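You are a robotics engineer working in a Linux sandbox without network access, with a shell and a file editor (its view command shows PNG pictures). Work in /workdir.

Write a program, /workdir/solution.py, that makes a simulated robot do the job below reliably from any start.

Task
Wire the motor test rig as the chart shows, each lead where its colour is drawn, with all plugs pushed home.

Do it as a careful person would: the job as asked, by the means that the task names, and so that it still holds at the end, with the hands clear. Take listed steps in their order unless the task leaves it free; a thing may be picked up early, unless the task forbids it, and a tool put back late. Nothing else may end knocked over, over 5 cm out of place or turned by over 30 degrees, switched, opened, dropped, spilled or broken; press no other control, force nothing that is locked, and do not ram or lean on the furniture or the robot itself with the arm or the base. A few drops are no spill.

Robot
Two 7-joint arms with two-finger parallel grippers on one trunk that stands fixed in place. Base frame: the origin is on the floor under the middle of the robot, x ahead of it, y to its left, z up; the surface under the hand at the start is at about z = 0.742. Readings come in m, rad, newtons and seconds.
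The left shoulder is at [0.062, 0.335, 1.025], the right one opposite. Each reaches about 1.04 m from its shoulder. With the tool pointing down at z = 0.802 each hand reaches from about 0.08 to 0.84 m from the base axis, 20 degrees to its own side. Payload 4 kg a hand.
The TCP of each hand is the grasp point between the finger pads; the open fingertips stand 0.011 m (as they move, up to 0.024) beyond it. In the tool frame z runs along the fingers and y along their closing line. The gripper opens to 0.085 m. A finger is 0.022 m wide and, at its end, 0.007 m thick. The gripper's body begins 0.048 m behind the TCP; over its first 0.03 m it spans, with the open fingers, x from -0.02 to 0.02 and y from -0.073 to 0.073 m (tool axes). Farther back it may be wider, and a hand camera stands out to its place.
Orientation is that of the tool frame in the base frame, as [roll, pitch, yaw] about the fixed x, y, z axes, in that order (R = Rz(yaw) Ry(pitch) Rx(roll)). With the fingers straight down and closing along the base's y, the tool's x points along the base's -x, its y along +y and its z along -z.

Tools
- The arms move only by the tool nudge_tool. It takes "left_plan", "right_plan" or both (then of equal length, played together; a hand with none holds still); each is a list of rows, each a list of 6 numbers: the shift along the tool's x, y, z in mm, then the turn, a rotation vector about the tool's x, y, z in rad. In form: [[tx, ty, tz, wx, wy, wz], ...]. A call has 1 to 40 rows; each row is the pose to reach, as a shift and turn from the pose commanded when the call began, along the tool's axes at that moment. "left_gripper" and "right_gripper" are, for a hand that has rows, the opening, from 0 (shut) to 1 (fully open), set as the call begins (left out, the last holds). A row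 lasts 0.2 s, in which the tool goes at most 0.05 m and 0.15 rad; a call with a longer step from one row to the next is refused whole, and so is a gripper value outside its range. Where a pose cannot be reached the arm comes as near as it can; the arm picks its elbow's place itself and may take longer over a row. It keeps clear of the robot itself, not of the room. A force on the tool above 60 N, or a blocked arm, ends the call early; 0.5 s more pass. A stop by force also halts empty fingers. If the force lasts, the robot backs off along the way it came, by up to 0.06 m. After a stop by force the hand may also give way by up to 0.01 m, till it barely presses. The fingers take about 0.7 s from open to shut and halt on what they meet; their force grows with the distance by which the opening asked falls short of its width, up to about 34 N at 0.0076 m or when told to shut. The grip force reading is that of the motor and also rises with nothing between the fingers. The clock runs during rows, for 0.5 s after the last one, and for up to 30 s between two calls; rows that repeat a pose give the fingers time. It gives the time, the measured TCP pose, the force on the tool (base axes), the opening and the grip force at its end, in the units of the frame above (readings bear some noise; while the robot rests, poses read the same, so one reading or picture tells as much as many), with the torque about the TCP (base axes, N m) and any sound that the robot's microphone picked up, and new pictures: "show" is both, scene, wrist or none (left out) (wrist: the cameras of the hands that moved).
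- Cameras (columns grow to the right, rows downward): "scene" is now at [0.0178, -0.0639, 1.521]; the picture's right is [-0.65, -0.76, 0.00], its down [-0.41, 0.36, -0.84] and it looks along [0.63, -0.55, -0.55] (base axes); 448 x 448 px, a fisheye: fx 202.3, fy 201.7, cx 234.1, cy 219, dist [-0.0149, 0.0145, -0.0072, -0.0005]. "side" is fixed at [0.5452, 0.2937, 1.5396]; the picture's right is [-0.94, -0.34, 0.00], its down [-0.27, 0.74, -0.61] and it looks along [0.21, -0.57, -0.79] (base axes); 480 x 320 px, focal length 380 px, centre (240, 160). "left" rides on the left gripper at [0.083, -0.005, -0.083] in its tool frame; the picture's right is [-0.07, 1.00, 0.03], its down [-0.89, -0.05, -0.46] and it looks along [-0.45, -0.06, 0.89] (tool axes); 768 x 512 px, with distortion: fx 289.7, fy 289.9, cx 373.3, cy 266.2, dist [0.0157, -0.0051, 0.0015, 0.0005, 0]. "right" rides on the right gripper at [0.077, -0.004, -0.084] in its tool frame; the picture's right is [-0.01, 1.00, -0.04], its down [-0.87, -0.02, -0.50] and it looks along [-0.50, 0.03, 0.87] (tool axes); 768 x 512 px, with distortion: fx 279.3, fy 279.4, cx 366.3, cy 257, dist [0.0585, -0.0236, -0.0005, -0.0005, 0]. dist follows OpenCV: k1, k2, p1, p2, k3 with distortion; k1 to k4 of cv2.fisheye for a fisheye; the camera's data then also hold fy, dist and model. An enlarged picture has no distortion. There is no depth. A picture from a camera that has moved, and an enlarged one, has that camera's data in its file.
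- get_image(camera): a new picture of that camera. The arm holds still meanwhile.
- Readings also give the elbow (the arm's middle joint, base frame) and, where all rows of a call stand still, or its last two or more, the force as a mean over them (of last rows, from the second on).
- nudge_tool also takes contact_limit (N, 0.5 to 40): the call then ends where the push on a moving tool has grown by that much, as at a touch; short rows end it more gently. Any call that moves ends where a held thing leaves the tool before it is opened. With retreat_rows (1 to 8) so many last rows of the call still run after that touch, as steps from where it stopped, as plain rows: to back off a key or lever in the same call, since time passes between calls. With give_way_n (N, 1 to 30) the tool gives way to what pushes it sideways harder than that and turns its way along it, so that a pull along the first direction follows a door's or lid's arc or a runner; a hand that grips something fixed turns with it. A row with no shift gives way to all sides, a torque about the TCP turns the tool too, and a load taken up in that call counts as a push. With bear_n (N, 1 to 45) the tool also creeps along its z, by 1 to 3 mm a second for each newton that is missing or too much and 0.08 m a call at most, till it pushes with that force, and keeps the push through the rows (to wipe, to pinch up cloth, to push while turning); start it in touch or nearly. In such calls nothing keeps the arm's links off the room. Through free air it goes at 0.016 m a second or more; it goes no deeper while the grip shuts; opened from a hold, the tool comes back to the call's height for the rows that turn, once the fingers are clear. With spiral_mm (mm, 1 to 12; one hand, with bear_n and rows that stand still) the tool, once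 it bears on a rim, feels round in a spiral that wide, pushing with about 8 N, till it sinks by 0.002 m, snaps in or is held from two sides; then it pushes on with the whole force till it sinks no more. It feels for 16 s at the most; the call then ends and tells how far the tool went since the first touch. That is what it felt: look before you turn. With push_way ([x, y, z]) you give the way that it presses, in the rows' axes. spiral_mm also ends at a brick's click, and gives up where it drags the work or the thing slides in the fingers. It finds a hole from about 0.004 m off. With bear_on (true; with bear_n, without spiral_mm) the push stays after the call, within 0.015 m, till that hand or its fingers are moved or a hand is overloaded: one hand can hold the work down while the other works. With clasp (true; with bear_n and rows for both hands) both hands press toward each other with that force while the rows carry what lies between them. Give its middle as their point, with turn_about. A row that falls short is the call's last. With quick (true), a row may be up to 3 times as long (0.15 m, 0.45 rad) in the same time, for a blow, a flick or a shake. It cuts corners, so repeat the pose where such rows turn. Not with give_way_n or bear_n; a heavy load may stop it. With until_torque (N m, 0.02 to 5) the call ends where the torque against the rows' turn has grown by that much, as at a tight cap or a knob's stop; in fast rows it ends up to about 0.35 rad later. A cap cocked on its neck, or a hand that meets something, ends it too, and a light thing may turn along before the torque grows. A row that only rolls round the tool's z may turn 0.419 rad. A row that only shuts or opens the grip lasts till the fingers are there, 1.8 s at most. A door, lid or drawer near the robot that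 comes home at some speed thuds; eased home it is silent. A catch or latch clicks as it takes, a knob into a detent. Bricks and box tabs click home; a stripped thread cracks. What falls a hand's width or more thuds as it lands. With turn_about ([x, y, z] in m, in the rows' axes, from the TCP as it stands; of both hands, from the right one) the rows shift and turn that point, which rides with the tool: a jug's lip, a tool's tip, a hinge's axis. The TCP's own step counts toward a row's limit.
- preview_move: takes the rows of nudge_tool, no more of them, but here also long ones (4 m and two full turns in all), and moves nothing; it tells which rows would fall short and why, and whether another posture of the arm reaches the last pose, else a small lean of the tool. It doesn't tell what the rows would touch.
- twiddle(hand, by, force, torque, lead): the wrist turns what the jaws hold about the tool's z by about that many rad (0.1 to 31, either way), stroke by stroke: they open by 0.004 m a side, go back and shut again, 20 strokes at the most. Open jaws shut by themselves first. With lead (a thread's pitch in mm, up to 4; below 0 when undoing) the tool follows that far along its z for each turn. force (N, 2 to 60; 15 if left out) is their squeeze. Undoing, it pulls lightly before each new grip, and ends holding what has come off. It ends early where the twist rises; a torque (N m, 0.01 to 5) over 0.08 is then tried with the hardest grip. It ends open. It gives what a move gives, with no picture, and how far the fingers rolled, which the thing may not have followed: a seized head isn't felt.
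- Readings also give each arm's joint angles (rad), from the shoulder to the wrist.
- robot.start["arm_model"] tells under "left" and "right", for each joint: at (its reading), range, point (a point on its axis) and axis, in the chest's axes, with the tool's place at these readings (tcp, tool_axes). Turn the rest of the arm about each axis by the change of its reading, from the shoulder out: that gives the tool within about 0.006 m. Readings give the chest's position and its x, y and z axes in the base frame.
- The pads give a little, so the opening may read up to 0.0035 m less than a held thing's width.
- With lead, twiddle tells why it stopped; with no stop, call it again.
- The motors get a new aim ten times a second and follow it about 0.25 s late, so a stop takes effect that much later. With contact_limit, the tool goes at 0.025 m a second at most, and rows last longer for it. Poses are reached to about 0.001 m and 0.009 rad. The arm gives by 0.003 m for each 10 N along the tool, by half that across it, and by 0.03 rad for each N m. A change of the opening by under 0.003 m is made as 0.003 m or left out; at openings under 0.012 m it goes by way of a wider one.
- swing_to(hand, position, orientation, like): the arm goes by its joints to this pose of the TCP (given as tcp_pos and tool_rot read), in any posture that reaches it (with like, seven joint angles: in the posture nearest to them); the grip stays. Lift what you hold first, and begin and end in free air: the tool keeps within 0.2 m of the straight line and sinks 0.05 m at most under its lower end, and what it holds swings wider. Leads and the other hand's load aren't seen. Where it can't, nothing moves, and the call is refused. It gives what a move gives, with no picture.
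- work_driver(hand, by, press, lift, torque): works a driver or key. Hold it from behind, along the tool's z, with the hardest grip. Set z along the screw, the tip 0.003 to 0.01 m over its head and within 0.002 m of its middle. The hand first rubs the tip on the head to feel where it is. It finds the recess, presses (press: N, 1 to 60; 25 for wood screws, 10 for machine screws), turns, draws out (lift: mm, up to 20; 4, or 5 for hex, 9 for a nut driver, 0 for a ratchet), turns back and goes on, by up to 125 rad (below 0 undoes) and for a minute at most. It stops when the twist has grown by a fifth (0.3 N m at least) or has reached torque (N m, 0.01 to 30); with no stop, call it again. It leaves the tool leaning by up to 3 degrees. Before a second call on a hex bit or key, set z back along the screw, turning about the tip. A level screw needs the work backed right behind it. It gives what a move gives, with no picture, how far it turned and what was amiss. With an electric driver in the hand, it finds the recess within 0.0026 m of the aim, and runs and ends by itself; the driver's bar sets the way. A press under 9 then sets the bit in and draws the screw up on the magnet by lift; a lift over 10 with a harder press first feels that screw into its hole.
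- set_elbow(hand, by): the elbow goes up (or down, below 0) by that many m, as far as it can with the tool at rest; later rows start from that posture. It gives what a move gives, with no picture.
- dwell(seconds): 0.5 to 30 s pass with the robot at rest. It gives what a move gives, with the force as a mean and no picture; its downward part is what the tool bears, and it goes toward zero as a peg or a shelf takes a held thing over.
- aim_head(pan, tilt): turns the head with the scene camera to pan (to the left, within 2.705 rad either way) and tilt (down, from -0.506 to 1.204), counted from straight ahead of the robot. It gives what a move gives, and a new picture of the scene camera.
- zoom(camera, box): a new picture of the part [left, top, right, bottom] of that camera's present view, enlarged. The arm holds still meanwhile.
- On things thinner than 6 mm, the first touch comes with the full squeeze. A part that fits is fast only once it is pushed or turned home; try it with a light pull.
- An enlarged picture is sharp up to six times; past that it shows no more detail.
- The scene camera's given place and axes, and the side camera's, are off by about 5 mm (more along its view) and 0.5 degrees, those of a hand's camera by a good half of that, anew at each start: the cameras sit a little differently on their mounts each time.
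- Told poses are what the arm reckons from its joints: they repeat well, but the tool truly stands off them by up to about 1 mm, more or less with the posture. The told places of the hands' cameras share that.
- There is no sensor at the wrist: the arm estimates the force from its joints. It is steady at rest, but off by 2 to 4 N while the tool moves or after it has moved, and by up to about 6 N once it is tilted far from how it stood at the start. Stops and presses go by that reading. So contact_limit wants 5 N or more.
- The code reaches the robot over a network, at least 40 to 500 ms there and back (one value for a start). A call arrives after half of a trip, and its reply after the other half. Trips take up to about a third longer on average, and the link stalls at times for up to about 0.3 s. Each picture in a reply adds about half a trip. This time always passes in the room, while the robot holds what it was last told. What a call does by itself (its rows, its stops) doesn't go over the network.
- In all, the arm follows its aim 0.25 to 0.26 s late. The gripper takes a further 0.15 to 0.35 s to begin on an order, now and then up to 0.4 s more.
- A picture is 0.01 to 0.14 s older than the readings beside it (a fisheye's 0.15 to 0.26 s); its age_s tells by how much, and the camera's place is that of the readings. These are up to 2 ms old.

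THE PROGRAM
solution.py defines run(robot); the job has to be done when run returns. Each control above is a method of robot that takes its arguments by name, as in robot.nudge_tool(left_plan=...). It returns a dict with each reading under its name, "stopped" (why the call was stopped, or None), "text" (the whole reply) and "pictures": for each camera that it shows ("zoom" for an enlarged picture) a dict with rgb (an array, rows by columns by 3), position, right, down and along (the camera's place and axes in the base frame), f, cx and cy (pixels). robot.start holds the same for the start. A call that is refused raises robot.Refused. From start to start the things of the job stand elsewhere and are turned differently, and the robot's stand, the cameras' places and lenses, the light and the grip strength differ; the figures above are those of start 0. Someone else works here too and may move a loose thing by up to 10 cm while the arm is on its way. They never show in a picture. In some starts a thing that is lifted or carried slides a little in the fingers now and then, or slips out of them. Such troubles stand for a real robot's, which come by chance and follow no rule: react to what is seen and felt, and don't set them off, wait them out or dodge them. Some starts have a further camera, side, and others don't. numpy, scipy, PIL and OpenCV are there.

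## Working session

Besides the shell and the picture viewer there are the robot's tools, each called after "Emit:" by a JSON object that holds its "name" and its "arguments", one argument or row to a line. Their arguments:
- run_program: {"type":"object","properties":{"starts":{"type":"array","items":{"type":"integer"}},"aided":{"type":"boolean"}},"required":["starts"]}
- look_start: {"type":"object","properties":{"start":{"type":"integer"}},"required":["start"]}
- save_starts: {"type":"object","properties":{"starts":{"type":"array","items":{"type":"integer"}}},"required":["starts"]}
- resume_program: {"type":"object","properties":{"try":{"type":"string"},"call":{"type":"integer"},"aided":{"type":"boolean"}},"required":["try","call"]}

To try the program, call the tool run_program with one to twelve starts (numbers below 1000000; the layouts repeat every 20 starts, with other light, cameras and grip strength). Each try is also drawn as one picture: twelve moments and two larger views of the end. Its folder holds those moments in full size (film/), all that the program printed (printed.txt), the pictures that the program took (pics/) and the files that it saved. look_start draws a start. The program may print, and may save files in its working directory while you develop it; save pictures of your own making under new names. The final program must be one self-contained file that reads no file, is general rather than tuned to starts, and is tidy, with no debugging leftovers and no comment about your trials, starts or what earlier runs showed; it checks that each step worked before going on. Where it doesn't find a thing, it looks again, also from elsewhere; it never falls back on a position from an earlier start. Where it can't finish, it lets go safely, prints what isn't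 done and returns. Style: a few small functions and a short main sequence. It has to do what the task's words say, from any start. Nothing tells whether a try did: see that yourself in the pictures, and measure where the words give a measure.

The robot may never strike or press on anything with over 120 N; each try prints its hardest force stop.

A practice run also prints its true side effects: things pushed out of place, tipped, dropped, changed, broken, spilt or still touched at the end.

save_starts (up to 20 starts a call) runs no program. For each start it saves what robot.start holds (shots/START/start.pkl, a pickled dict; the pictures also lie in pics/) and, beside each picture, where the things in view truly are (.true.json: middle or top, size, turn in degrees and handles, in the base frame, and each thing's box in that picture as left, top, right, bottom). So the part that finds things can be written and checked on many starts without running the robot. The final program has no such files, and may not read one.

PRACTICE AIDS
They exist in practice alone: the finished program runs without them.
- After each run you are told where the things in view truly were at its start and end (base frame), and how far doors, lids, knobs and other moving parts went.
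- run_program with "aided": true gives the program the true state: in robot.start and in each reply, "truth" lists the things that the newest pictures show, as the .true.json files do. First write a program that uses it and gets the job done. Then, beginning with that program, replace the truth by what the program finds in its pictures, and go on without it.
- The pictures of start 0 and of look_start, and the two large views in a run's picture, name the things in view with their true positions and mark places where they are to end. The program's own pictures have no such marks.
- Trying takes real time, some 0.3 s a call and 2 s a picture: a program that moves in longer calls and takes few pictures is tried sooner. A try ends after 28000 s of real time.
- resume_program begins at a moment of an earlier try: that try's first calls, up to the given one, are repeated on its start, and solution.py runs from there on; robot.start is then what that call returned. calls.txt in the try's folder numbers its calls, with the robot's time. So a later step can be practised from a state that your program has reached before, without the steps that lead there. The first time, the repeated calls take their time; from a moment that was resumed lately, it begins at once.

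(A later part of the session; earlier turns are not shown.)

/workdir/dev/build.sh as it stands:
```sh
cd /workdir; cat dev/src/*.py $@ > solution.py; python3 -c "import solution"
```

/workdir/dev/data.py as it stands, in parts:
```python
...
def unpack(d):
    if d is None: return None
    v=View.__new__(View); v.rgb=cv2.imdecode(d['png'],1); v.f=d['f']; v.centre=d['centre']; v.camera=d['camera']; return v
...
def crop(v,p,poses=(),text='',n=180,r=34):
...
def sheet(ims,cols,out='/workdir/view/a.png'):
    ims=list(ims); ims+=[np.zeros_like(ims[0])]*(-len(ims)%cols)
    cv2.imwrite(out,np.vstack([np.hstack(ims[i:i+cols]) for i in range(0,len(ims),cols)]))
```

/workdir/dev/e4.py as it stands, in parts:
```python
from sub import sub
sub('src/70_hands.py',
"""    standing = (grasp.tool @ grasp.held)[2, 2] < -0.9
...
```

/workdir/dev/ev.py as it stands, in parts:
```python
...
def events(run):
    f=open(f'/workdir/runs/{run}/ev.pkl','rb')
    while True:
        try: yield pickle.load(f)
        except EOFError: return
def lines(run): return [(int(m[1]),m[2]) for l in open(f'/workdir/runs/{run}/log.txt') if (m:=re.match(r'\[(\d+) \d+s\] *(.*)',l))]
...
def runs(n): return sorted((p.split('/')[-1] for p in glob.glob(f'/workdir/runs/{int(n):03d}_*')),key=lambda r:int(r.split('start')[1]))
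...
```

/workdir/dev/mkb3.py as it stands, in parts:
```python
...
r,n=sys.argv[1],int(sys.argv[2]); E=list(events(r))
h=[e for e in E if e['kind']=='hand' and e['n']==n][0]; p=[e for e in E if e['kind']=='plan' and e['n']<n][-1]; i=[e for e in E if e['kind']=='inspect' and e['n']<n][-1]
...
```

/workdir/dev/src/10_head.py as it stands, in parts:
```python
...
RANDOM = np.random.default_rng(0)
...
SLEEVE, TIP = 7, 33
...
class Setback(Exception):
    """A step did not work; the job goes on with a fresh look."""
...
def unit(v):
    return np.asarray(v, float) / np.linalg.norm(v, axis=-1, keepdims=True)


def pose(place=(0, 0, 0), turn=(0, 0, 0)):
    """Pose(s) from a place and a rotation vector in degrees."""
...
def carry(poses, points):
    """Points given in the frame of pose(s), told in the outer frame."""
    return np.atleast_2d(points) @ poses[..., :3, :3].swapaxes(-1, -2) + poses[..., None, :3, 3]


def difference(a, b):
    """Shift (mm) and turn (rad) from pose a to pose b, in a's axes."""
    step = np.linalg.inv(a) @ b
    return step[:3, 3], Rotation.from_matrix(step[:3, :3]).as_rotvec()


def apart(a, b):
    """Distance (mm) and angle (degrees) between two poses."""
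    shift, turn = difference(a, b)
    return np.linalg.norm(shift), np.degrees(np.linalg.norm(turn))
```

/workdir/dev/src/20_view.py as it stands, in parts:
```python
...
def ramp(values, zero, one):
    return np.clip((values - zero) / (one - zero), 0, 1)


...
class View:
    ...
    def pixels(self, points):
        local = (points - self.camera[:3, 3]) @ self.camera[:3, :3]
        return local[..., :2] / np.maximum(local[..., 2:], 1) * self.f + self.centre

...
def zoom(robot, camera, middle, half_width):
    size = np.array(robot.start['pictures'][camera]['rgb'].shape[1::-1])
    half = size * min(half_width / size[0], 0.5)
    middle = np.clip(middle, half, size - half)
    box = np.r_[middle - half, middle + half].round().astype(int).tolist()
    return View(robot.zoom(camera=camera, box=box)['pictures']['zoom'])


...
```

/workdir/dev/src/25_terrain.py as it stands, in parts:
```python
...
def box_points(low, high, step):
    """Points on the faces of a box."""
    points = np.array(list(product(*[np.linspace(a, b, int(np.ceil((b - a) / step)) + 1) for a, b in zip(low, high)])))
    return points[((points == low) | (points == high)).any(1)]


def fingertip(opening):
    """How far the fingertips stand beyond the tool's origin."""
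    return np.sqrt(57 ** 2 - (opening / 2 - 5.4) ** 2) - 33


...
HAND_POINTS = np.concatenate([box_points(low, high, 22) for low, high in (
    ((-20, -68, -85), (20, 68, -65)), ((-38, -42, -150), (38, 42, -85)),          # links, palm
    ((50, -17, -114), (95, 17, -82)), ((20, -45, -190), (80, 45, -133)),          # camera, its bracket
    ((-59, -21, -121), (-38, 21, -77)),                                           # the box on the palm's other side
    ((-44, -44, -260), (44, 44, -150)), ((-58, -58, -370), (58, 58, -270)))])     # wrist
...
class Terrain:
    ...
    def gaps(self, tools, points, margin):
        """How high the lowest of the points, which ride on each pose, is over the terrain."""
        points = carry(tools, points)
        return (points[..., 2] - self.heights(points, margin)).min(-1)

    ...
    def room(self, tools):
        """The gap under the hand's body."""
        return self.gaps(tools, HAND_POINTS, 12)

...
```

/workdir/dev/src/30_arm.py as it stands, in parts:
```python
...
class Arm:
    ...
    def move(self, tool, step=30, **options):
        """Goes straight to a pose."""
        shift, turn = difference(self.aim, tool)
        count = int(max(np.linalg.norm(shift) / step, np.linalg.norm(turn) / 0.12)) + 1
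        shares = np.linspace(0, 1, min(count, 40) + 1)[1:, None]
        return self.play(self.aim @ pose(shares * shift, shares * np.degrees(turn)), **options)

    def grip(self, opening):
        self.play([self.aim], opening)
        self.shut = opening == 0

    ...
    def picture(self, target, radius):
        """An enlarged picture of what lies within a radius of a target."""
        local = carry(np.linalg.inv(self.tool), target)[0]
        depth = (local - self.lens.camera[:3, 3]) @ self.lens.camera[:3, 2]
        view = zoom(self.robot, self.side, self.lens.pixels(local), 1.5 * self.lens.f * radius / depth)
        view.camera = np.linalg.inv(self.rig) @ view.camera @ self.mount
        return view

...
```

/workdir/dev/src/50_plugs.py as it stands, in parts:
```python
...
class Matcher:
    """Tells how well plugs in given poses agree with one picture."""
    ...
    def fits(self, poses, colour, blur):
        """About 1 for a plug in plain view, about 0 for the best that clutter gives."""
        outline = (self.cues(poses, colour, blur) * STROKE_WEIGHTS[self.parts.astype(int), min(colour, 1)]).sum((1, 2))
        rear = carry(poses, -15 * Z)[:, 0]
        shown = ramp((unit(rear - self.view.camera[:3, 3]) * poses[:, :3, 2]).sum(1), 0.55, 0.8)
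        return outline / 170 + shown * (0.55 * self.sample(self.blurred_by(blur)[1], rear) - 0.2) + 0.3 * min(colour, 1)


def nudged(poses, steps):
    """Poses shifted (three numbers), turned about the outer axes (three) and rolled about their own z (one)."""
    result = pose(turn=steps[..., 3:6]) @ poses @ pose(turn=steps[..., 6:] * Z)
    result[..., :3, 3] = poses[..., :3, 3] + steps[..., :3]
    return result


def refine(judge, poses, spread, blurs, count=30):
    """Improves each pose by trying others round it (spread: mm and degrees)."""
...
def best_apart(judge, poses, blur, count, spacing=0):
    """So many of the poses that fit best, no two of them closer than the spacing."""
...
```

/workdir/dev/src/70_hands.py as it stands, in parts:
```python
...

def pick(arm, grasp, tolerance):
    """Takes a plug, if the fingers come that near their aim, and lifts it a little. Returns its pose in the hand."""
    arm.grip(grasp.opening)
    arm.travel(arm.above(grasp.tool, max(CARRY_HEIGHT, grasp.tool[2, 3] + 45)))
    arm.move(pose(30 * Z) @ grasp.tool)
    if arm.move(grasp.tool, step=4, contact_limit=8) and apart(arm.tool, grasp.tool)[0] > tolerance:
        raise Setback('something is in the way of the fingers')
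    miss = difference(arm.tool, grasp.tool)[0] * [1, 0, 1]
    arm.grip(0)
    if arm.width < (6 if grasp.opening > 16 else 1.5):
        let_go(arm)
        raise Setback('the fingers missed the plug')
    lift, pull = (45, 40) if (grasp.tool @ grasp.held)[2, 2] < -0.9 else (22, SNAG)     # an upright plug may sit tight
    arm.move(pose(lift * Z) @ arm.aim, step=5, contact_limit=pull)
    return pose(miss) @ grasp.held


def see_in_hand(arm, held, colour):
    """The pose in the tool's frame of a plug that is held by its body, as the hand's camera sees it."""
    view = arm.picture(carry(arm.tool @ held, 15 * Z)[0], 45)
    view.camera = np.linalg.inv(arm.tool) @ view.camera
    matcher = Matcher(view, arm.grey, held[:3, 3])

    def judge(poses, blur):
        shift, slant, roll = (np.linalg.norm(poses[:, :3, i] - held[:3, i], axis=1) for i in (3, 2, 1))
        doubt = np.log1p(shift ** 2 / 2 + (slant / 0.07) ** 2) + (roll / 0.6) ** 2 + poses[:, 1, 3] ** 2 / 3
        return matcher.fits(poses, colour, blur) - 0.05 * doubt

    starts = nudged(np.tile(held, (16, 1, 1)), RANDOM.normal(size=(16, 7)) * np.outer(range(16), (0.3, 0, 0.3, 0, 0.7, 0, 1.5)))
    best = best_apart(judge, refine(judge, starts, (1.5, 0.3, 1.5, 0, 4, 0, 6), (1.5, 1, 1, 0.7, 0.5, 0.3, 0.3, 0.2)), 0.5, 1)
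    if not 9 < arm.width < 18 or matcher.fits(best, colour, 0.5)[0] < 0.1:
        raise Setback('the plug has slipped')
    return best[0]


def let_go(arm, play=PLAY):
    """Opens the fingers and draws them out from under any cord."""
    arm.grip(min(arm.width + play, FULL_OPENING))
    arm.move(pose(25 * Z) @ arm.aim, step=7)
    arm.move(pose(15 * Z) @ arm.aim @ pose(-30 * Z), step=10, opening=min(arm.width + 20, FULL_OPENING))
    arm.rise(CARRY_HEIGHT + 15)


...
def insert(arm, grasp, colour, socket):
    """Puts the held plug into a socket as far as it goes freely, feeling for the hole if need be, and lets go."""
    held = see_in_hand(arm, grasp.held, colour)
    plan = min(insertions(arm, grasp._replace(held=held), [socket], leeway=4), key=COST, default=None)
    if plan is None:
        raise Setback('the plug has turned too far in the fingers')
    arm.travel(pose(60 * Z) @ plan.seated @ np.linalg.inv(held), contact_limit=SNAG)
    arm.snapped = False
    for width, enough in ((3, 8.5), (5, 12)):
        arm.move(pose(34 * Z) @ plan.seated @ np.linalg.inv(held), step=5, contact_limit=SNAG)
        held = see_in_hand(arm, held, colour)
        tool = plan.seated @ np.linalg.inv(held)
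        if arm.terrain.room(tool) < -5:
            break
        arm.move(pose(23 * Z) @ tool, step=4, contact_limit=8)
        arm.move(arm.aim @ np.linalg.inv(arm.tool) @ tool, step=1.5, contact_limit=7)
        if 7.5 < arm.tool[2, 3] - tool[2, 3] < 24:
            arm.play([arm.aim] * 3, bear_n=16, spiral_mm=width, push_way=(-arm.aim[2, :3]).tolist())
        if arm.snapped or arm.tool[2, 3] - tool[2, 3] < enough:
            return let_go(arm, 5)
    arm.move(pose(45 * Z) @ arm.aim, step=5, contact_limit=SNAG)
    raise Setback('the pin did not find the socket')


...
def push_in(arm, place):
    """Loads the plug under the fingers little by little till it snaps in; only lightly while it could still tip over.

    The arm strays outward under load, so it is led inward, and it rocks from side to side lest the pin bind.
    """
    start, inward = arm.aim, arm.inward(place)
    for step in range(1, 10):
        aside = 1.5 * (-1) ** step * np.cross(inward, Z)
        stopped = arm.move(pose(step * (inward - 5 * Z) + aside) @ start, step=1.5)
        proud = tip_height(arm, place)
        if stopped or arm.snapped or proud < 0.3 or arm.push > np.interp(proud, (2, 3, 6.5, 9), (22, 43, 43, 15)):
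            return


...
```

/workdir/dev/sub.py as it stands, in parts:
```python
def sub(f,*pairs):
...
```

View /workdir/view/a.png

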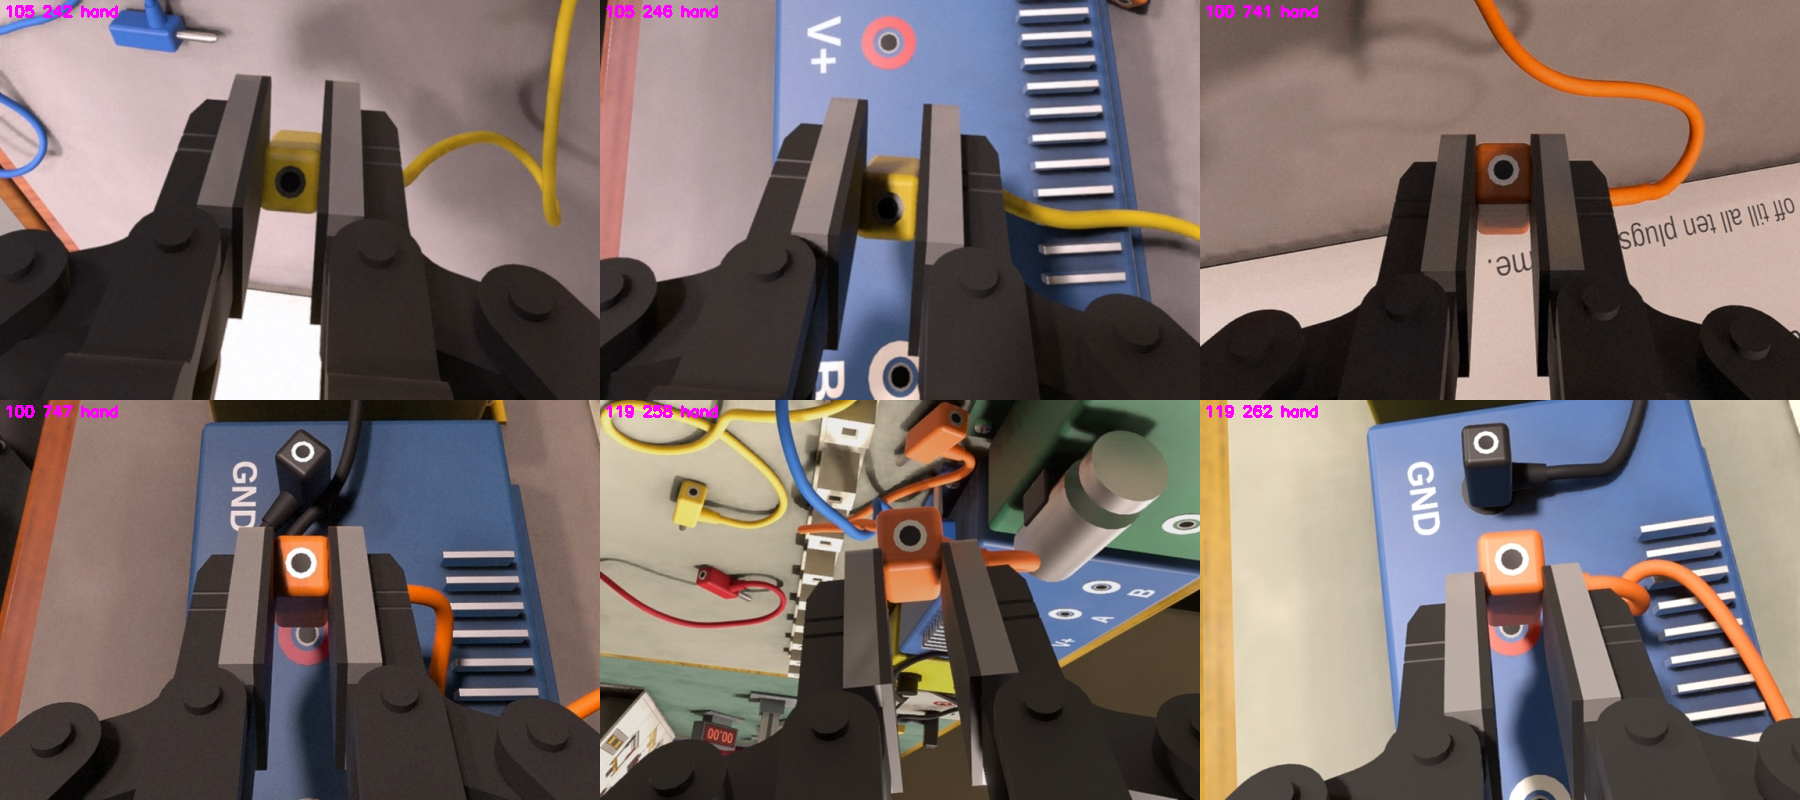

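```bash
cd /workdir/dev && sed -n 1,60p ev.py | cut -c1-220; cat sub.py
```

```text
from data import *
import sys,re
def events(run):
    f=open(f'/workdir/runs/{run}/ev.pkl','rb')
    while True:
        try: yield pickle.load(f)
        except EOFError: return
def lines(run): return [(int(m[1]),m[2]) for l in open(f'/workdir/runs/{run}/log.txt') if (m:=re.match(r'\[(\d+) \d+s\] *(.*)',l))]
def outcome(L,n):
    o=[]
    for k,l in L:
        if k<=n: continue
        if l.startswith(('INSPECT','SURVEY')): break
        if l.startswith('picked'): o.append('w'+l.split()[2])
        if 'left the tool' in l: o.append('LOST')
        if l.startswith('SETBACK'): o.append('!'+'.'.join(l.split('<')[0].split()[-2:]))
        if l.startswith('laid'): o.append('laid')
        if l.startswith('PRESS'): o.append('P'+':'.join(l.split()[1:]))
    return ' '.join(o)
def grasp_tile(e,g,text,n=200,r=45,vi=0):
    v=unpack(e['views'][vi]); P=e['plug'][0]; im=crop(v,P[:3,3],[P],f"{e['n']} {COLOURS[e['plug'][1]][:3]} f{e['plug'][2]:.2f}"+(f" c{g.cost:.1f} o{g.opening:.0f}" if g else ''),n,r)
    c=v.pixels(P[:3,3]); k=n/2/(v.f*r/np.linalg.norm(v.camera[:3,3]-P[:3,3]))
    if g:
        for s in (-1,1):
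            q=carry(g.tool,[[x,s*(g.opening/2+y),23] for x,y in ((-11,0),(11,0),(11,6.5),(-11,6.5))])
            cv2.polylines(im,[np.int32((v.pixels(q)-c)*k+n/2)],True,(255,0,255),1,cv2.LINE_AA)
    cv2.rectangle(im,(0,n-15),(n,n),(0,0,0),-1); cv2.putText(im,text,(2,n-4),0,0.4,(255,255,255),1)
    return im
def tiles(run,keep=lambda t,g:True,**k):
    L=lines(run)
    for e in events(run):
        if e['kind']=='inspect': last=e
        if e['kind']=='plan':
            t=outcome(L,e['n']); g=Grasp(*e['grasp'])
            if keep(t,g): yield grasp_tile(last,g,run.split('start')[1]+(' D ' if e['socket'] is not None else ' R ')+t,**k)
def runs(n): return sorted((p.split('/')[-1] for p in glob.glob(f'/workdir/runs/{int(n):03d}_*')),key=lambda r:int(r.split('start')[1]))
if __name__=='__main__':
    keep=eval('lambda t,g:'+(sys.argv[2] if len(sys.argv)>2 else 'True'))
    T=[t for r in (runs(sys.argv[1]) if '_' not in sys.argv[1] else [sys.argv[1]]) for t in tiles(r,keep)]; print(len(T)); sheet(T[:81],9)
def sub(f,*pairs):
    p='/workdir/dev/'+f; s=open(p).read()
    for a,b in zip(pairs[::2],pairs[1::2]):
        if isinstance(a,tuple):
            i=s.index(a[0]); j=s.index(a[1],i) if a[1] else len(s); s=s[:i]+b+s[j:]
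        else:
            assert s.count(a)==1,(s.count(a),a); s=s.replace(a,b)
    open(p,'w').write(s)
```

```bash
cd /workdir/dev && cp -r src old/src019 && sh build.sh && cat > t47.py <<'E'
# in-hand: local optimum near the prior against the global one
from ev import *
from multiprocessing import Pool
sl=lambda h:round(np.degrees(np.arctan2(h[0,2],h[2,2])))
tipd=lambda Q,P:np.linalg.norm(((carry(Q,TIP*Z)-carry(P,TIP*Z))@P[:3,:3])[0,:2])
def one(r):
    R=[]; L=lines(r); first=None
    for e in events(r):
        if e['kind']=='plan': first=None
        if e['kind']!='hand': continue
        v=unpack(e['views'][-1]); P,c,f=e['plug']; held=e['held']
        if first is None: first=e['n']
        if tipd(P,held)<3.5: continue
        touched=any(first<k<e['n'] and ('TOUCH' in l or 'bear' in l) for k,l in L)
        M=Matcher(v,e['grey'],held[:3,3])
        def judge(poses,blur):
            shift, slant, roll = (np.linalg.norm(poses[:, :3, i] - held[:3, i], axis=1) for i in (3, 2, 1))
            return M.fits(poses,c,blur)-0.05*(shift**2/2+(slant/.04)**2+(roll/.6)**2+poses[:,1,3]**2/3)
        Q=best_apart(judge,refine(judge,np.tile(held,(4,1,1)),(1.5,.3,1.5,0,4,0,6),(1.5,1,1,.7,.5,.3,.3,.2)),.5,1)[0]
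        ang=lambda P:round(np.degrees(np.arccos(unit(P[:3,3]-v.camera[:3,3])@P[:3,2])))
        im=crop(v,carry(held,5*Z)[0],[],f"{r[1:3]}/{r[9:]} {e['n']} {'T'*touched}{'1'*(first==e['n'])}",200,24)
        for j,(W,col) in enumerate(((Q,(255,0,255)),(P,(0,255,0)))):
            cv2.putText(im,f"{M.fits(W[None],c,.5)[0]:.2f} s{sl(W)} a{ang(W)}",(2,180+14*j),0,.42,col,1)
            cc=carry(held,5*Z)[0]; k=100/(v.f*24/np.linalg.norm(v.camera[:3,3]-cc))
            for q in carry(W,[TIP*Z,-15*Z]): cv2.circle(im,tuple(np.int32((v.pixels(q)-v.pixels(cc))*k+100).tolist()),2,col,-1)
            ys=(v.pixels(carry(W,box_points((-6,-6,-15),(6,6,15),30)))-v.pixels(cc))[:,1]*k+100
            for y in (ys.min(),ys.max()): cv2.line(im,(55+75*j,int(y)),(70+75*j,int(y)),col,1)
        R.append(im)
    return R
T=sum(Pool(8).map(one,sum((runs(n) for n in (15,17,19)),[])),[]); print(len(T)); sheet(T[:63],9)
E
OMP_NUM_THREADS=1 python3 t47.py
```

```text
61
```

View /workdir/view/a.png

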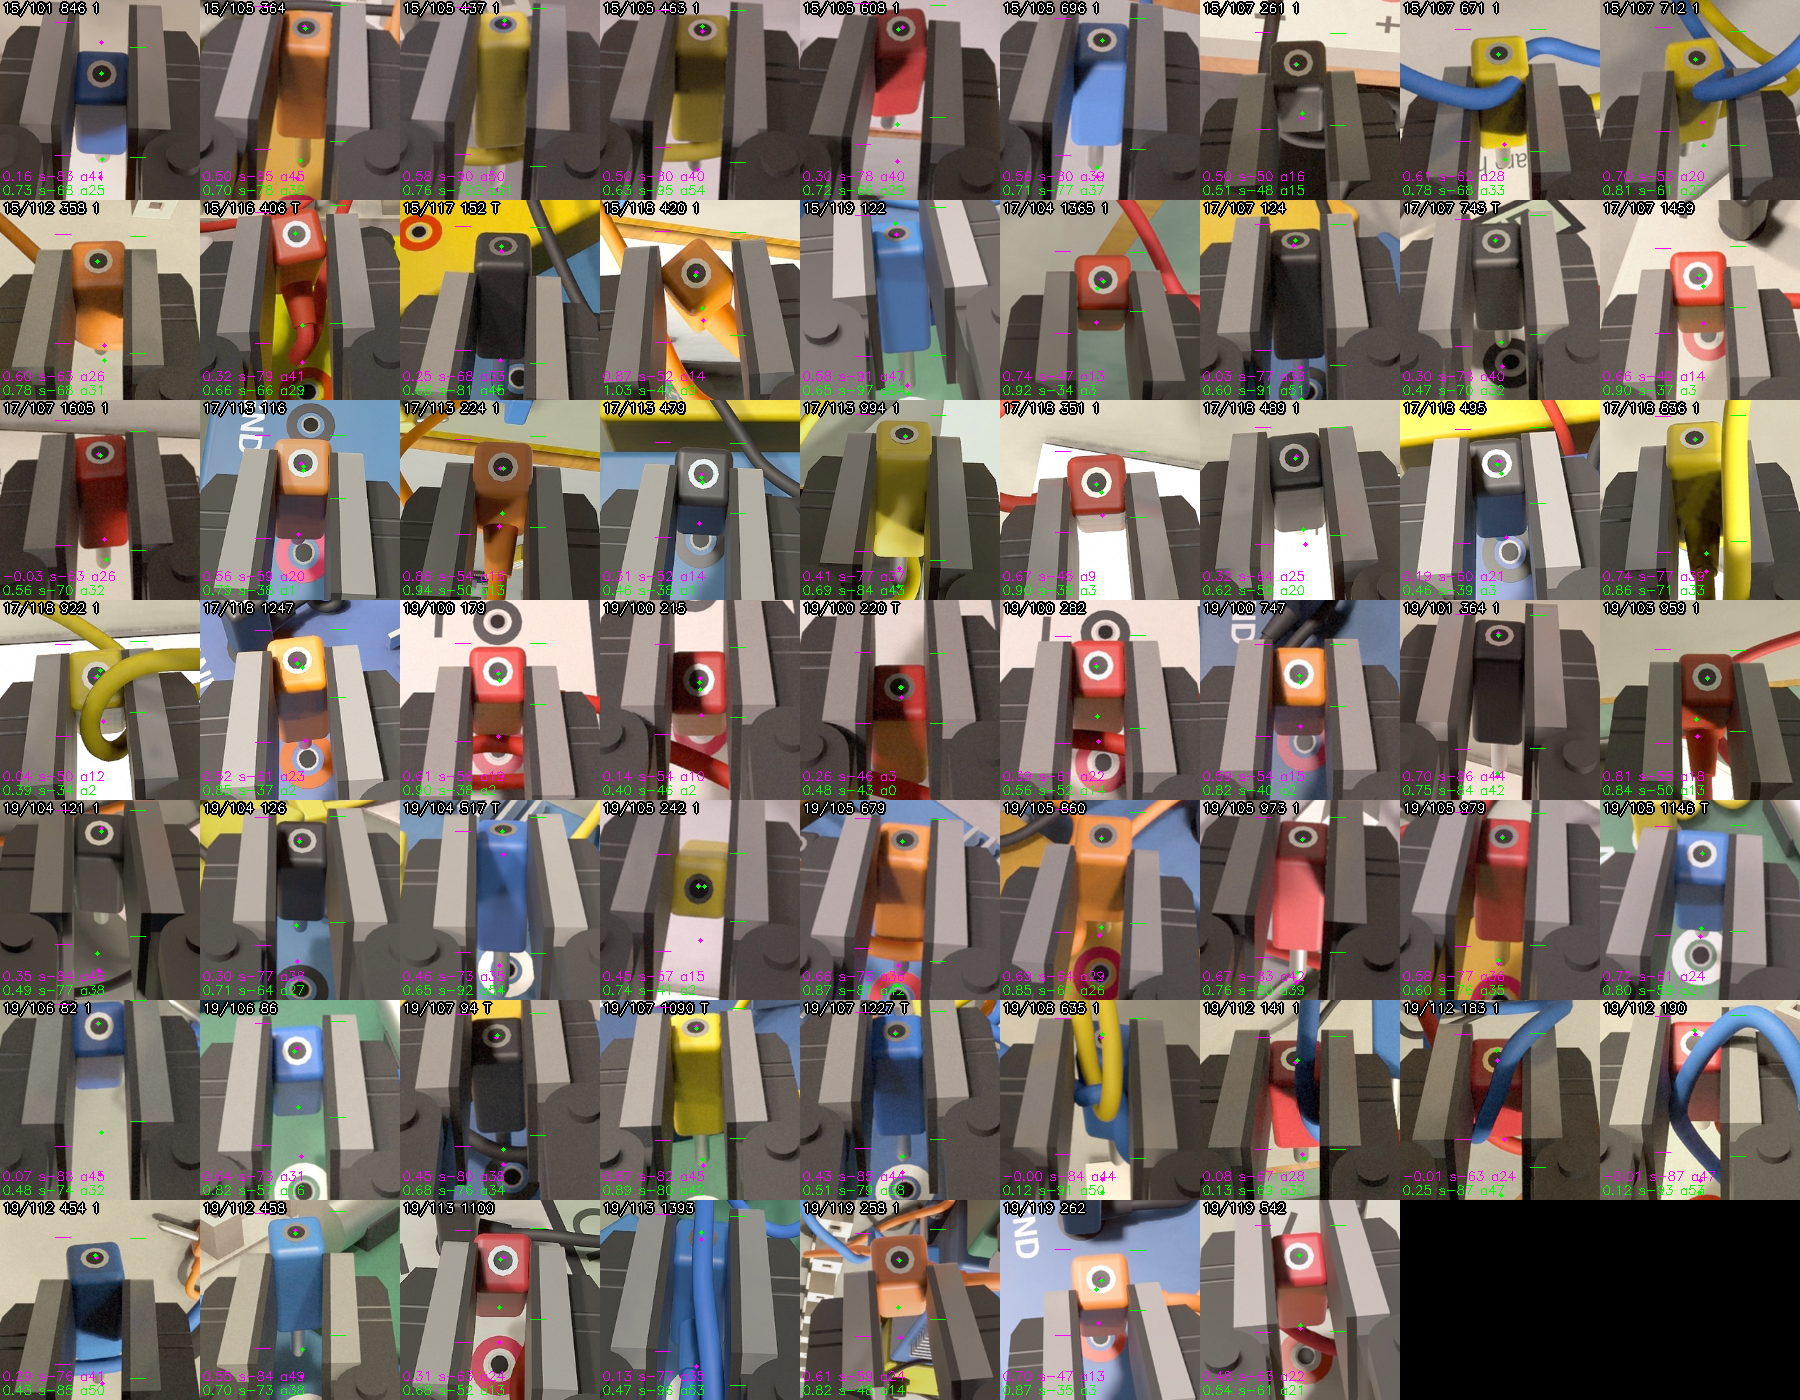

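```bash
cd /workdir && python3 - <<'E'
import cv2,glob,numpy as np
T=[]
for s in (100,101,103,104,105,106,107,108,112,113,118,119):
    fs=sorted(glob.glob(f'runs/019_start{s}/pics/*zoom.png'),key=lambda f:int(f.split('/')[-1].split('_')[0]))
    T.append(cv2.resize(cv2.imread(fs[0]),(400,400),interpolation=cv2.INTER_AREA))
cv2.imwrite('view/a.png',np.vstack([np.hstack(T[i:i+4]) for i in (0,4,8)]))
E
```

```text
(no output)
```

View /workdir/view/a.png

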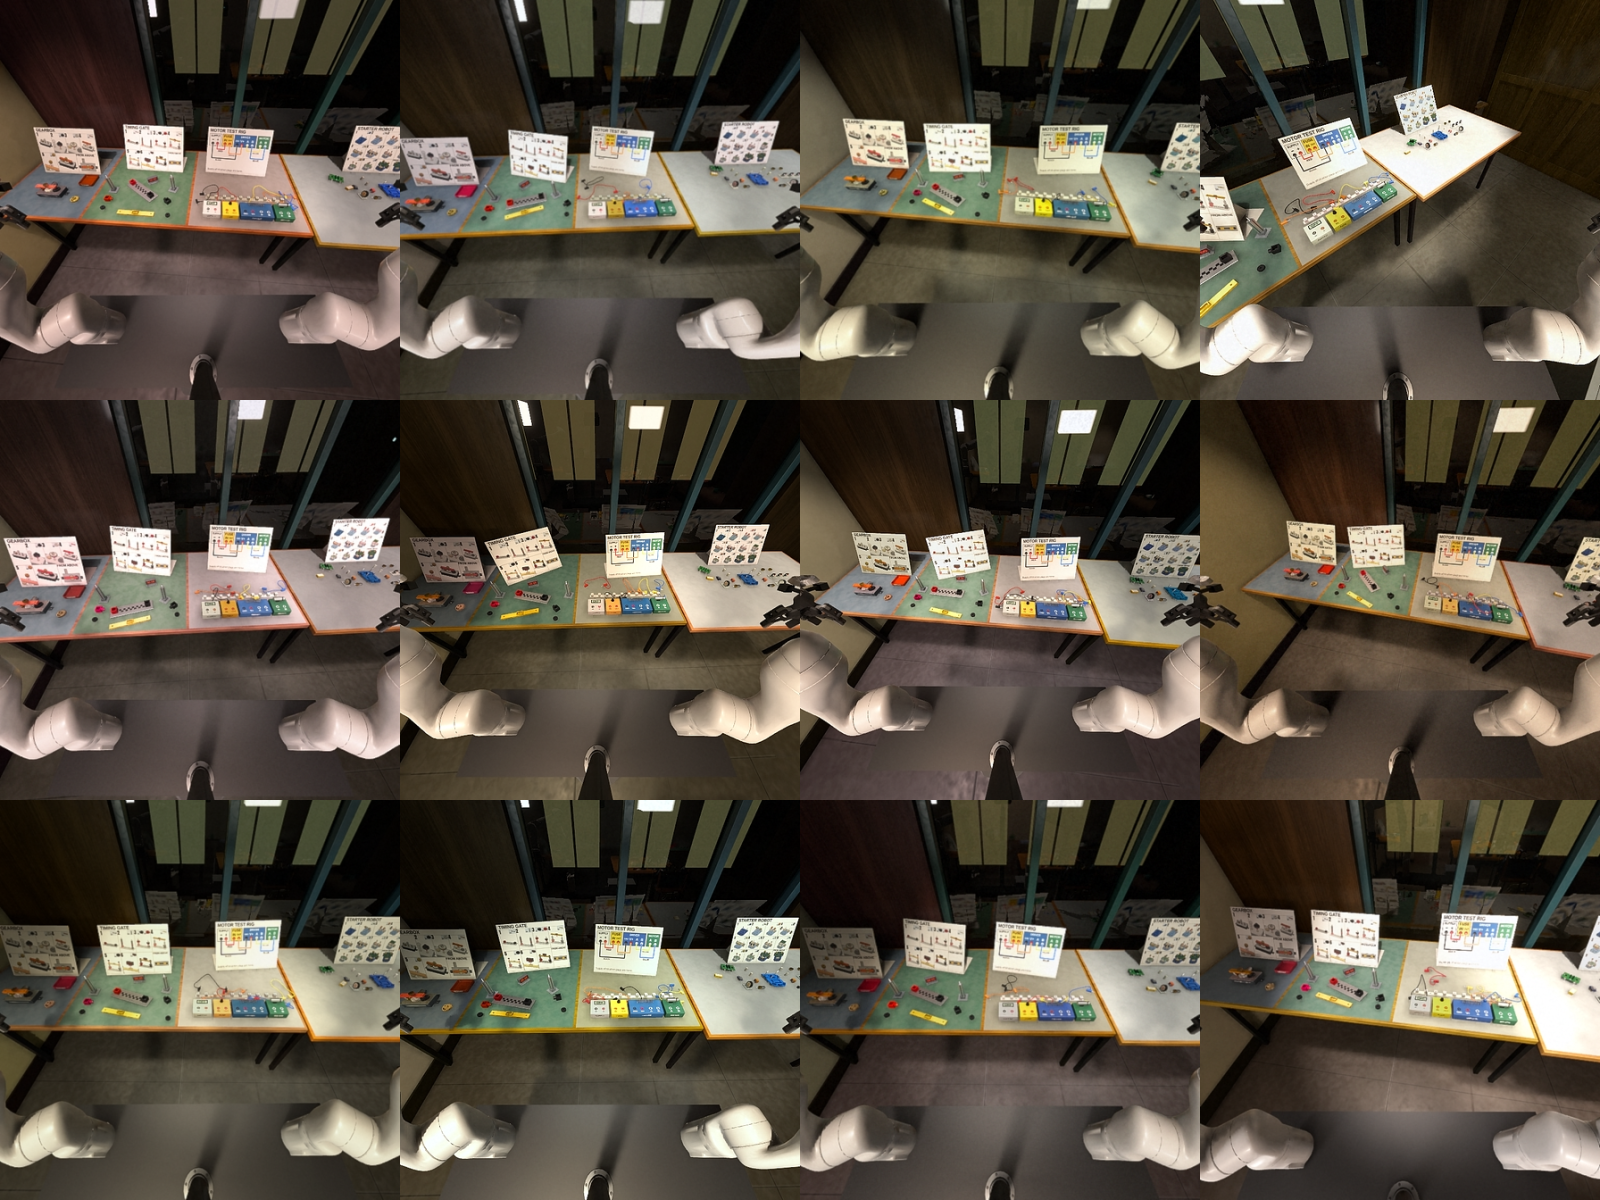

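```bash
cd /workdir/dev && cat mkb3.py mkres.py; python3 - <<'E'
from sub import sub
sub('src/70_hands.py',
'''    if arm.move(grasp.tool, step=4, contact_limit=8) and apart(arm.tool, grasp.tool)[0] > tolerance:
        raise Setback('something is in the way of the fingers')
    miss = difference(arm.tool, grasp.tool)[0] * [1, 0, 1]
    arm.grip(0)
''','''    if arm.move(grasp.tool, step=4, contact_limit=8):
        if apart(arm.tool, grasp.tool)[0] > tolerance:
            raise Setback('something is in the way of the fingers')
        arm.move(pose(Z) @ arm.aim)
    close_gently(arm)
    miss = difference(arm.tool, grasp.tool)[0] * [1, 0, 1]
''',
'''def pick(arm''','''def close_gently(arm):
    """Shuts the fingers in stages, drawing back by as much as their tips reach out meanwhile."""
    for opening in np.arange(arm.width - 10, 20, -10):
        if arm.width < opening + 11:
            arm.move(arm.aim @ pose((fingertip(arm.width) - fingertip(opening)) * Z))
        arm.grip(opening)
    arm.grip(0)


def pick(arm''',
('''def see_in_hand(''','''def let_go('''),'''def see_in_hand(arm, held, colour):
    """The pose in the tool's frame of a plug that is held by its body, as the hand's camera sees it unless cords hide it."""
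    if not 9 < arm.width < 18:
        raise Setback('the plug has slipped')
    view = arm.picture(carry(arm.tool @ held, 15 * Z)[0], 45)
    view.camera = np.linalg.inv(arm.tool) @ view.camera
    matcher = Matcher(view, arm.grey, held[:3, 3])

    def judge(poses, blur):
        shift, slant, roll = (np.linalg.norm(poses[:, :3, i] - held[:3, i], axis=1) for i in (3, 2, 1))
        doubt = np.log1p(shift ** 2 / 2 + (slant / 0.07) ** 2) + (roll / 0.6) ** 2 + poses[:, 1, 3] ** 2 / 3
        end_on = ramp(np.linalg.norm(unit(poses[:, :3, 3] - view.camera[:3, 3]) - poses[:, :3, 2], axis=1), 0.18, 0.09)
        return matcher.fits(poses, colour, blur) - (0.05 + 0.13 * end_on) * doubt      # a lit end looks like a plug end on

    starts = nudged(np.tile(held, (16, 1, 1)), RANDOM.normal(size=(16, 7)) * np.outer(range(16), (0.3, 0, 0.3, 0, 0.7, 0, 1.5)))
    best = best_apart(judge, refine(judge, starts, (1.5, 0.3, 1.5, 0, 4, 0, 6), (1.5, 1, 1, 0.7, 0.5, 0.3, 0.3, 0.2)), 0.5, 1)
    return best[0] if matcher.fits(best, colour, 0.5)[0] > 0.3 else held


''',
"if arm.terrain.room(tool) < -5:","if arm.terrain.gaps(tool, HAND_POINTS, 5) < -3:",
"np.interp(proud, (2, 3, 6.5, 9), (22, 43, 43, 15))","np.interp(proud, (6.5, 9), (43, 15))",
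)
E
sh build.sh; cat > t48.py <<'E'
# in-hand: new estimate against the logged one
from ev import *
import types
from multiprocessing import Pool
sl=lambda h:round(np.degrees(np.arctan2(h[0,2],h[2,2])))
tipd=lambda Q,P:np.linalg.norm(((carry(Q,TIP*Z)-carry(P,TIP*Z))@P[:3,:3])[0,:2])
def one(r):
    R=[]
    for e in events(r):
        if e['kind']!='hand': continue
        v=unpack(e['views'][-1]); P,c,f=e['plug']; held=e['held']
        Q=see_in_hand(types.SimpleNamespace(picture=lambda *a:unpack(e['views'][-1]),tool=np.eye(4),grey=e['grey'],width=12),held,c)
        if tipd(P,Q)<2: continue
        im=crop(v,carry(held,5*Z)[0],[],f"{r[1:3]}/{r[9:]} {e['n']} s{sl(held)}",200,24)
        for j,(W,col) in enumerate(((P,(255,0,255)),(Q,(0,255,0)))):
            cv2.putText(im,f"s{sl(W)}",(2,180+14*j),0,.42,col,1)
            cc=carry(held,5*Z)[0]; k=100/(v.f*24/np.linalg.norm(v.camera[:3,3]-cc))
            for q in carry(W,[TIP*Z,-15*Z]): cv2.circle(im,tuple(np.int32((v.pixels(q)-v.pixels(cc))*k+100).tolist()),2,col,-1)
            ys=(v.pixels(carry(W,box_points((-6,-6,-15),(6,6,15),30)))-v.pixels(cc))[:,1]*k+100
            for y in (ys.min(),ys.max()): cv2.line(im,(60+65*j,int(y)),(75+65*j,int(y)),col,1)
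        R.append(im)
    return R
T=sum(Pool(8).map(one,sum((runs(n) for n in sys.argv[1:]),[])),[]); print(len(T)); sheet(T[:45],9)
E
OMP_NUM_THREADS=1 python3 t48.py 15 17 19
```

```text
# mkb3.py RUN call variant
from ev import *
r,n=sys.argv[1],int(sys.argv[2]); E=list(events(r))
h=[e for e in E if e['kind']=='hand' and e['n']==n][0]; p=[e for e in E if e['kind']=='plan' and e['n']<n][-1]; i=[e for e in E if e['kind']=='inspect' and e['n']<n][-1]
open('b3.py','w').write(f"HELD, COL, SOCK, GT, FILLED, VAR = np.array({h['plug'][0].tolist()}), {int(h['plug'][1])}, {p['socket']}, np.array({p['grasp'][1].tolist()}), {set(map(int,i['filled']))}, {sys.argv[3]!r}\n"+open('b3_.py').read())
# builds solution.py for a resume: mkres.py RUN bodyfile ; body defines test(job)
from ev import *
import os
cal={e['side']:e for e in events(sys.argv[1]) if e['kind']=='cal'}
src=''.join(open(f).read() for f in sorted(glob.glob('/workdir/dev/src/*.py')))
src+='\n\n_CAL='+repr({s:(e['rig'].tolist(),e['mount'].tolist(),e['grey'].tolist()) for s,e in cal.items()})+'\n'+open(sys.argv[2]).read()+'''
def run(robot):
    job = Job(robot); job.chart = np.array([0, 1, 1, 2, 0, 2, 3, 4, 3, 4])
    for arm in job.arms:
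        arm.rig = np.array(list(_CAL.values())[0][0])
        if arm.side in _CAL:
            arm.rig, arm.mount, arm.grey = map(np.array, _CAL[arm.side]); job.arm = arm
    test(job)
'''
src=src.replace("self.lens = View(robot.start['pictures'][side])","self.lens = View(_START['pictures'][side])").replace("robot.start['arm_model']","_START['arm_model']").replace("robot.start['pictures'][camera]","_START['pictures'][camera]")
src=src.replace("        self.robot, self.terrain = robot, Terrain()\n","        self.robot, self.terrain = robot, Terrain()\n        _START['pictures'] = {s: robot.get_image(camera=s)['pictures'][s] for s in ('left', 'right')}\n")
am=pickle.load(open('/workdir/shots/0/start.pkl','rb'))['arm_model']
src+='_START='+repr({'arm_model':{s:{'range':np.array(am[s]['range']).tolist()} for s in ('left','right')}})+'\n'
open('/workdir/solution.py','w').write(src+open('/workdir/dev/dbg.py').read())
38
```

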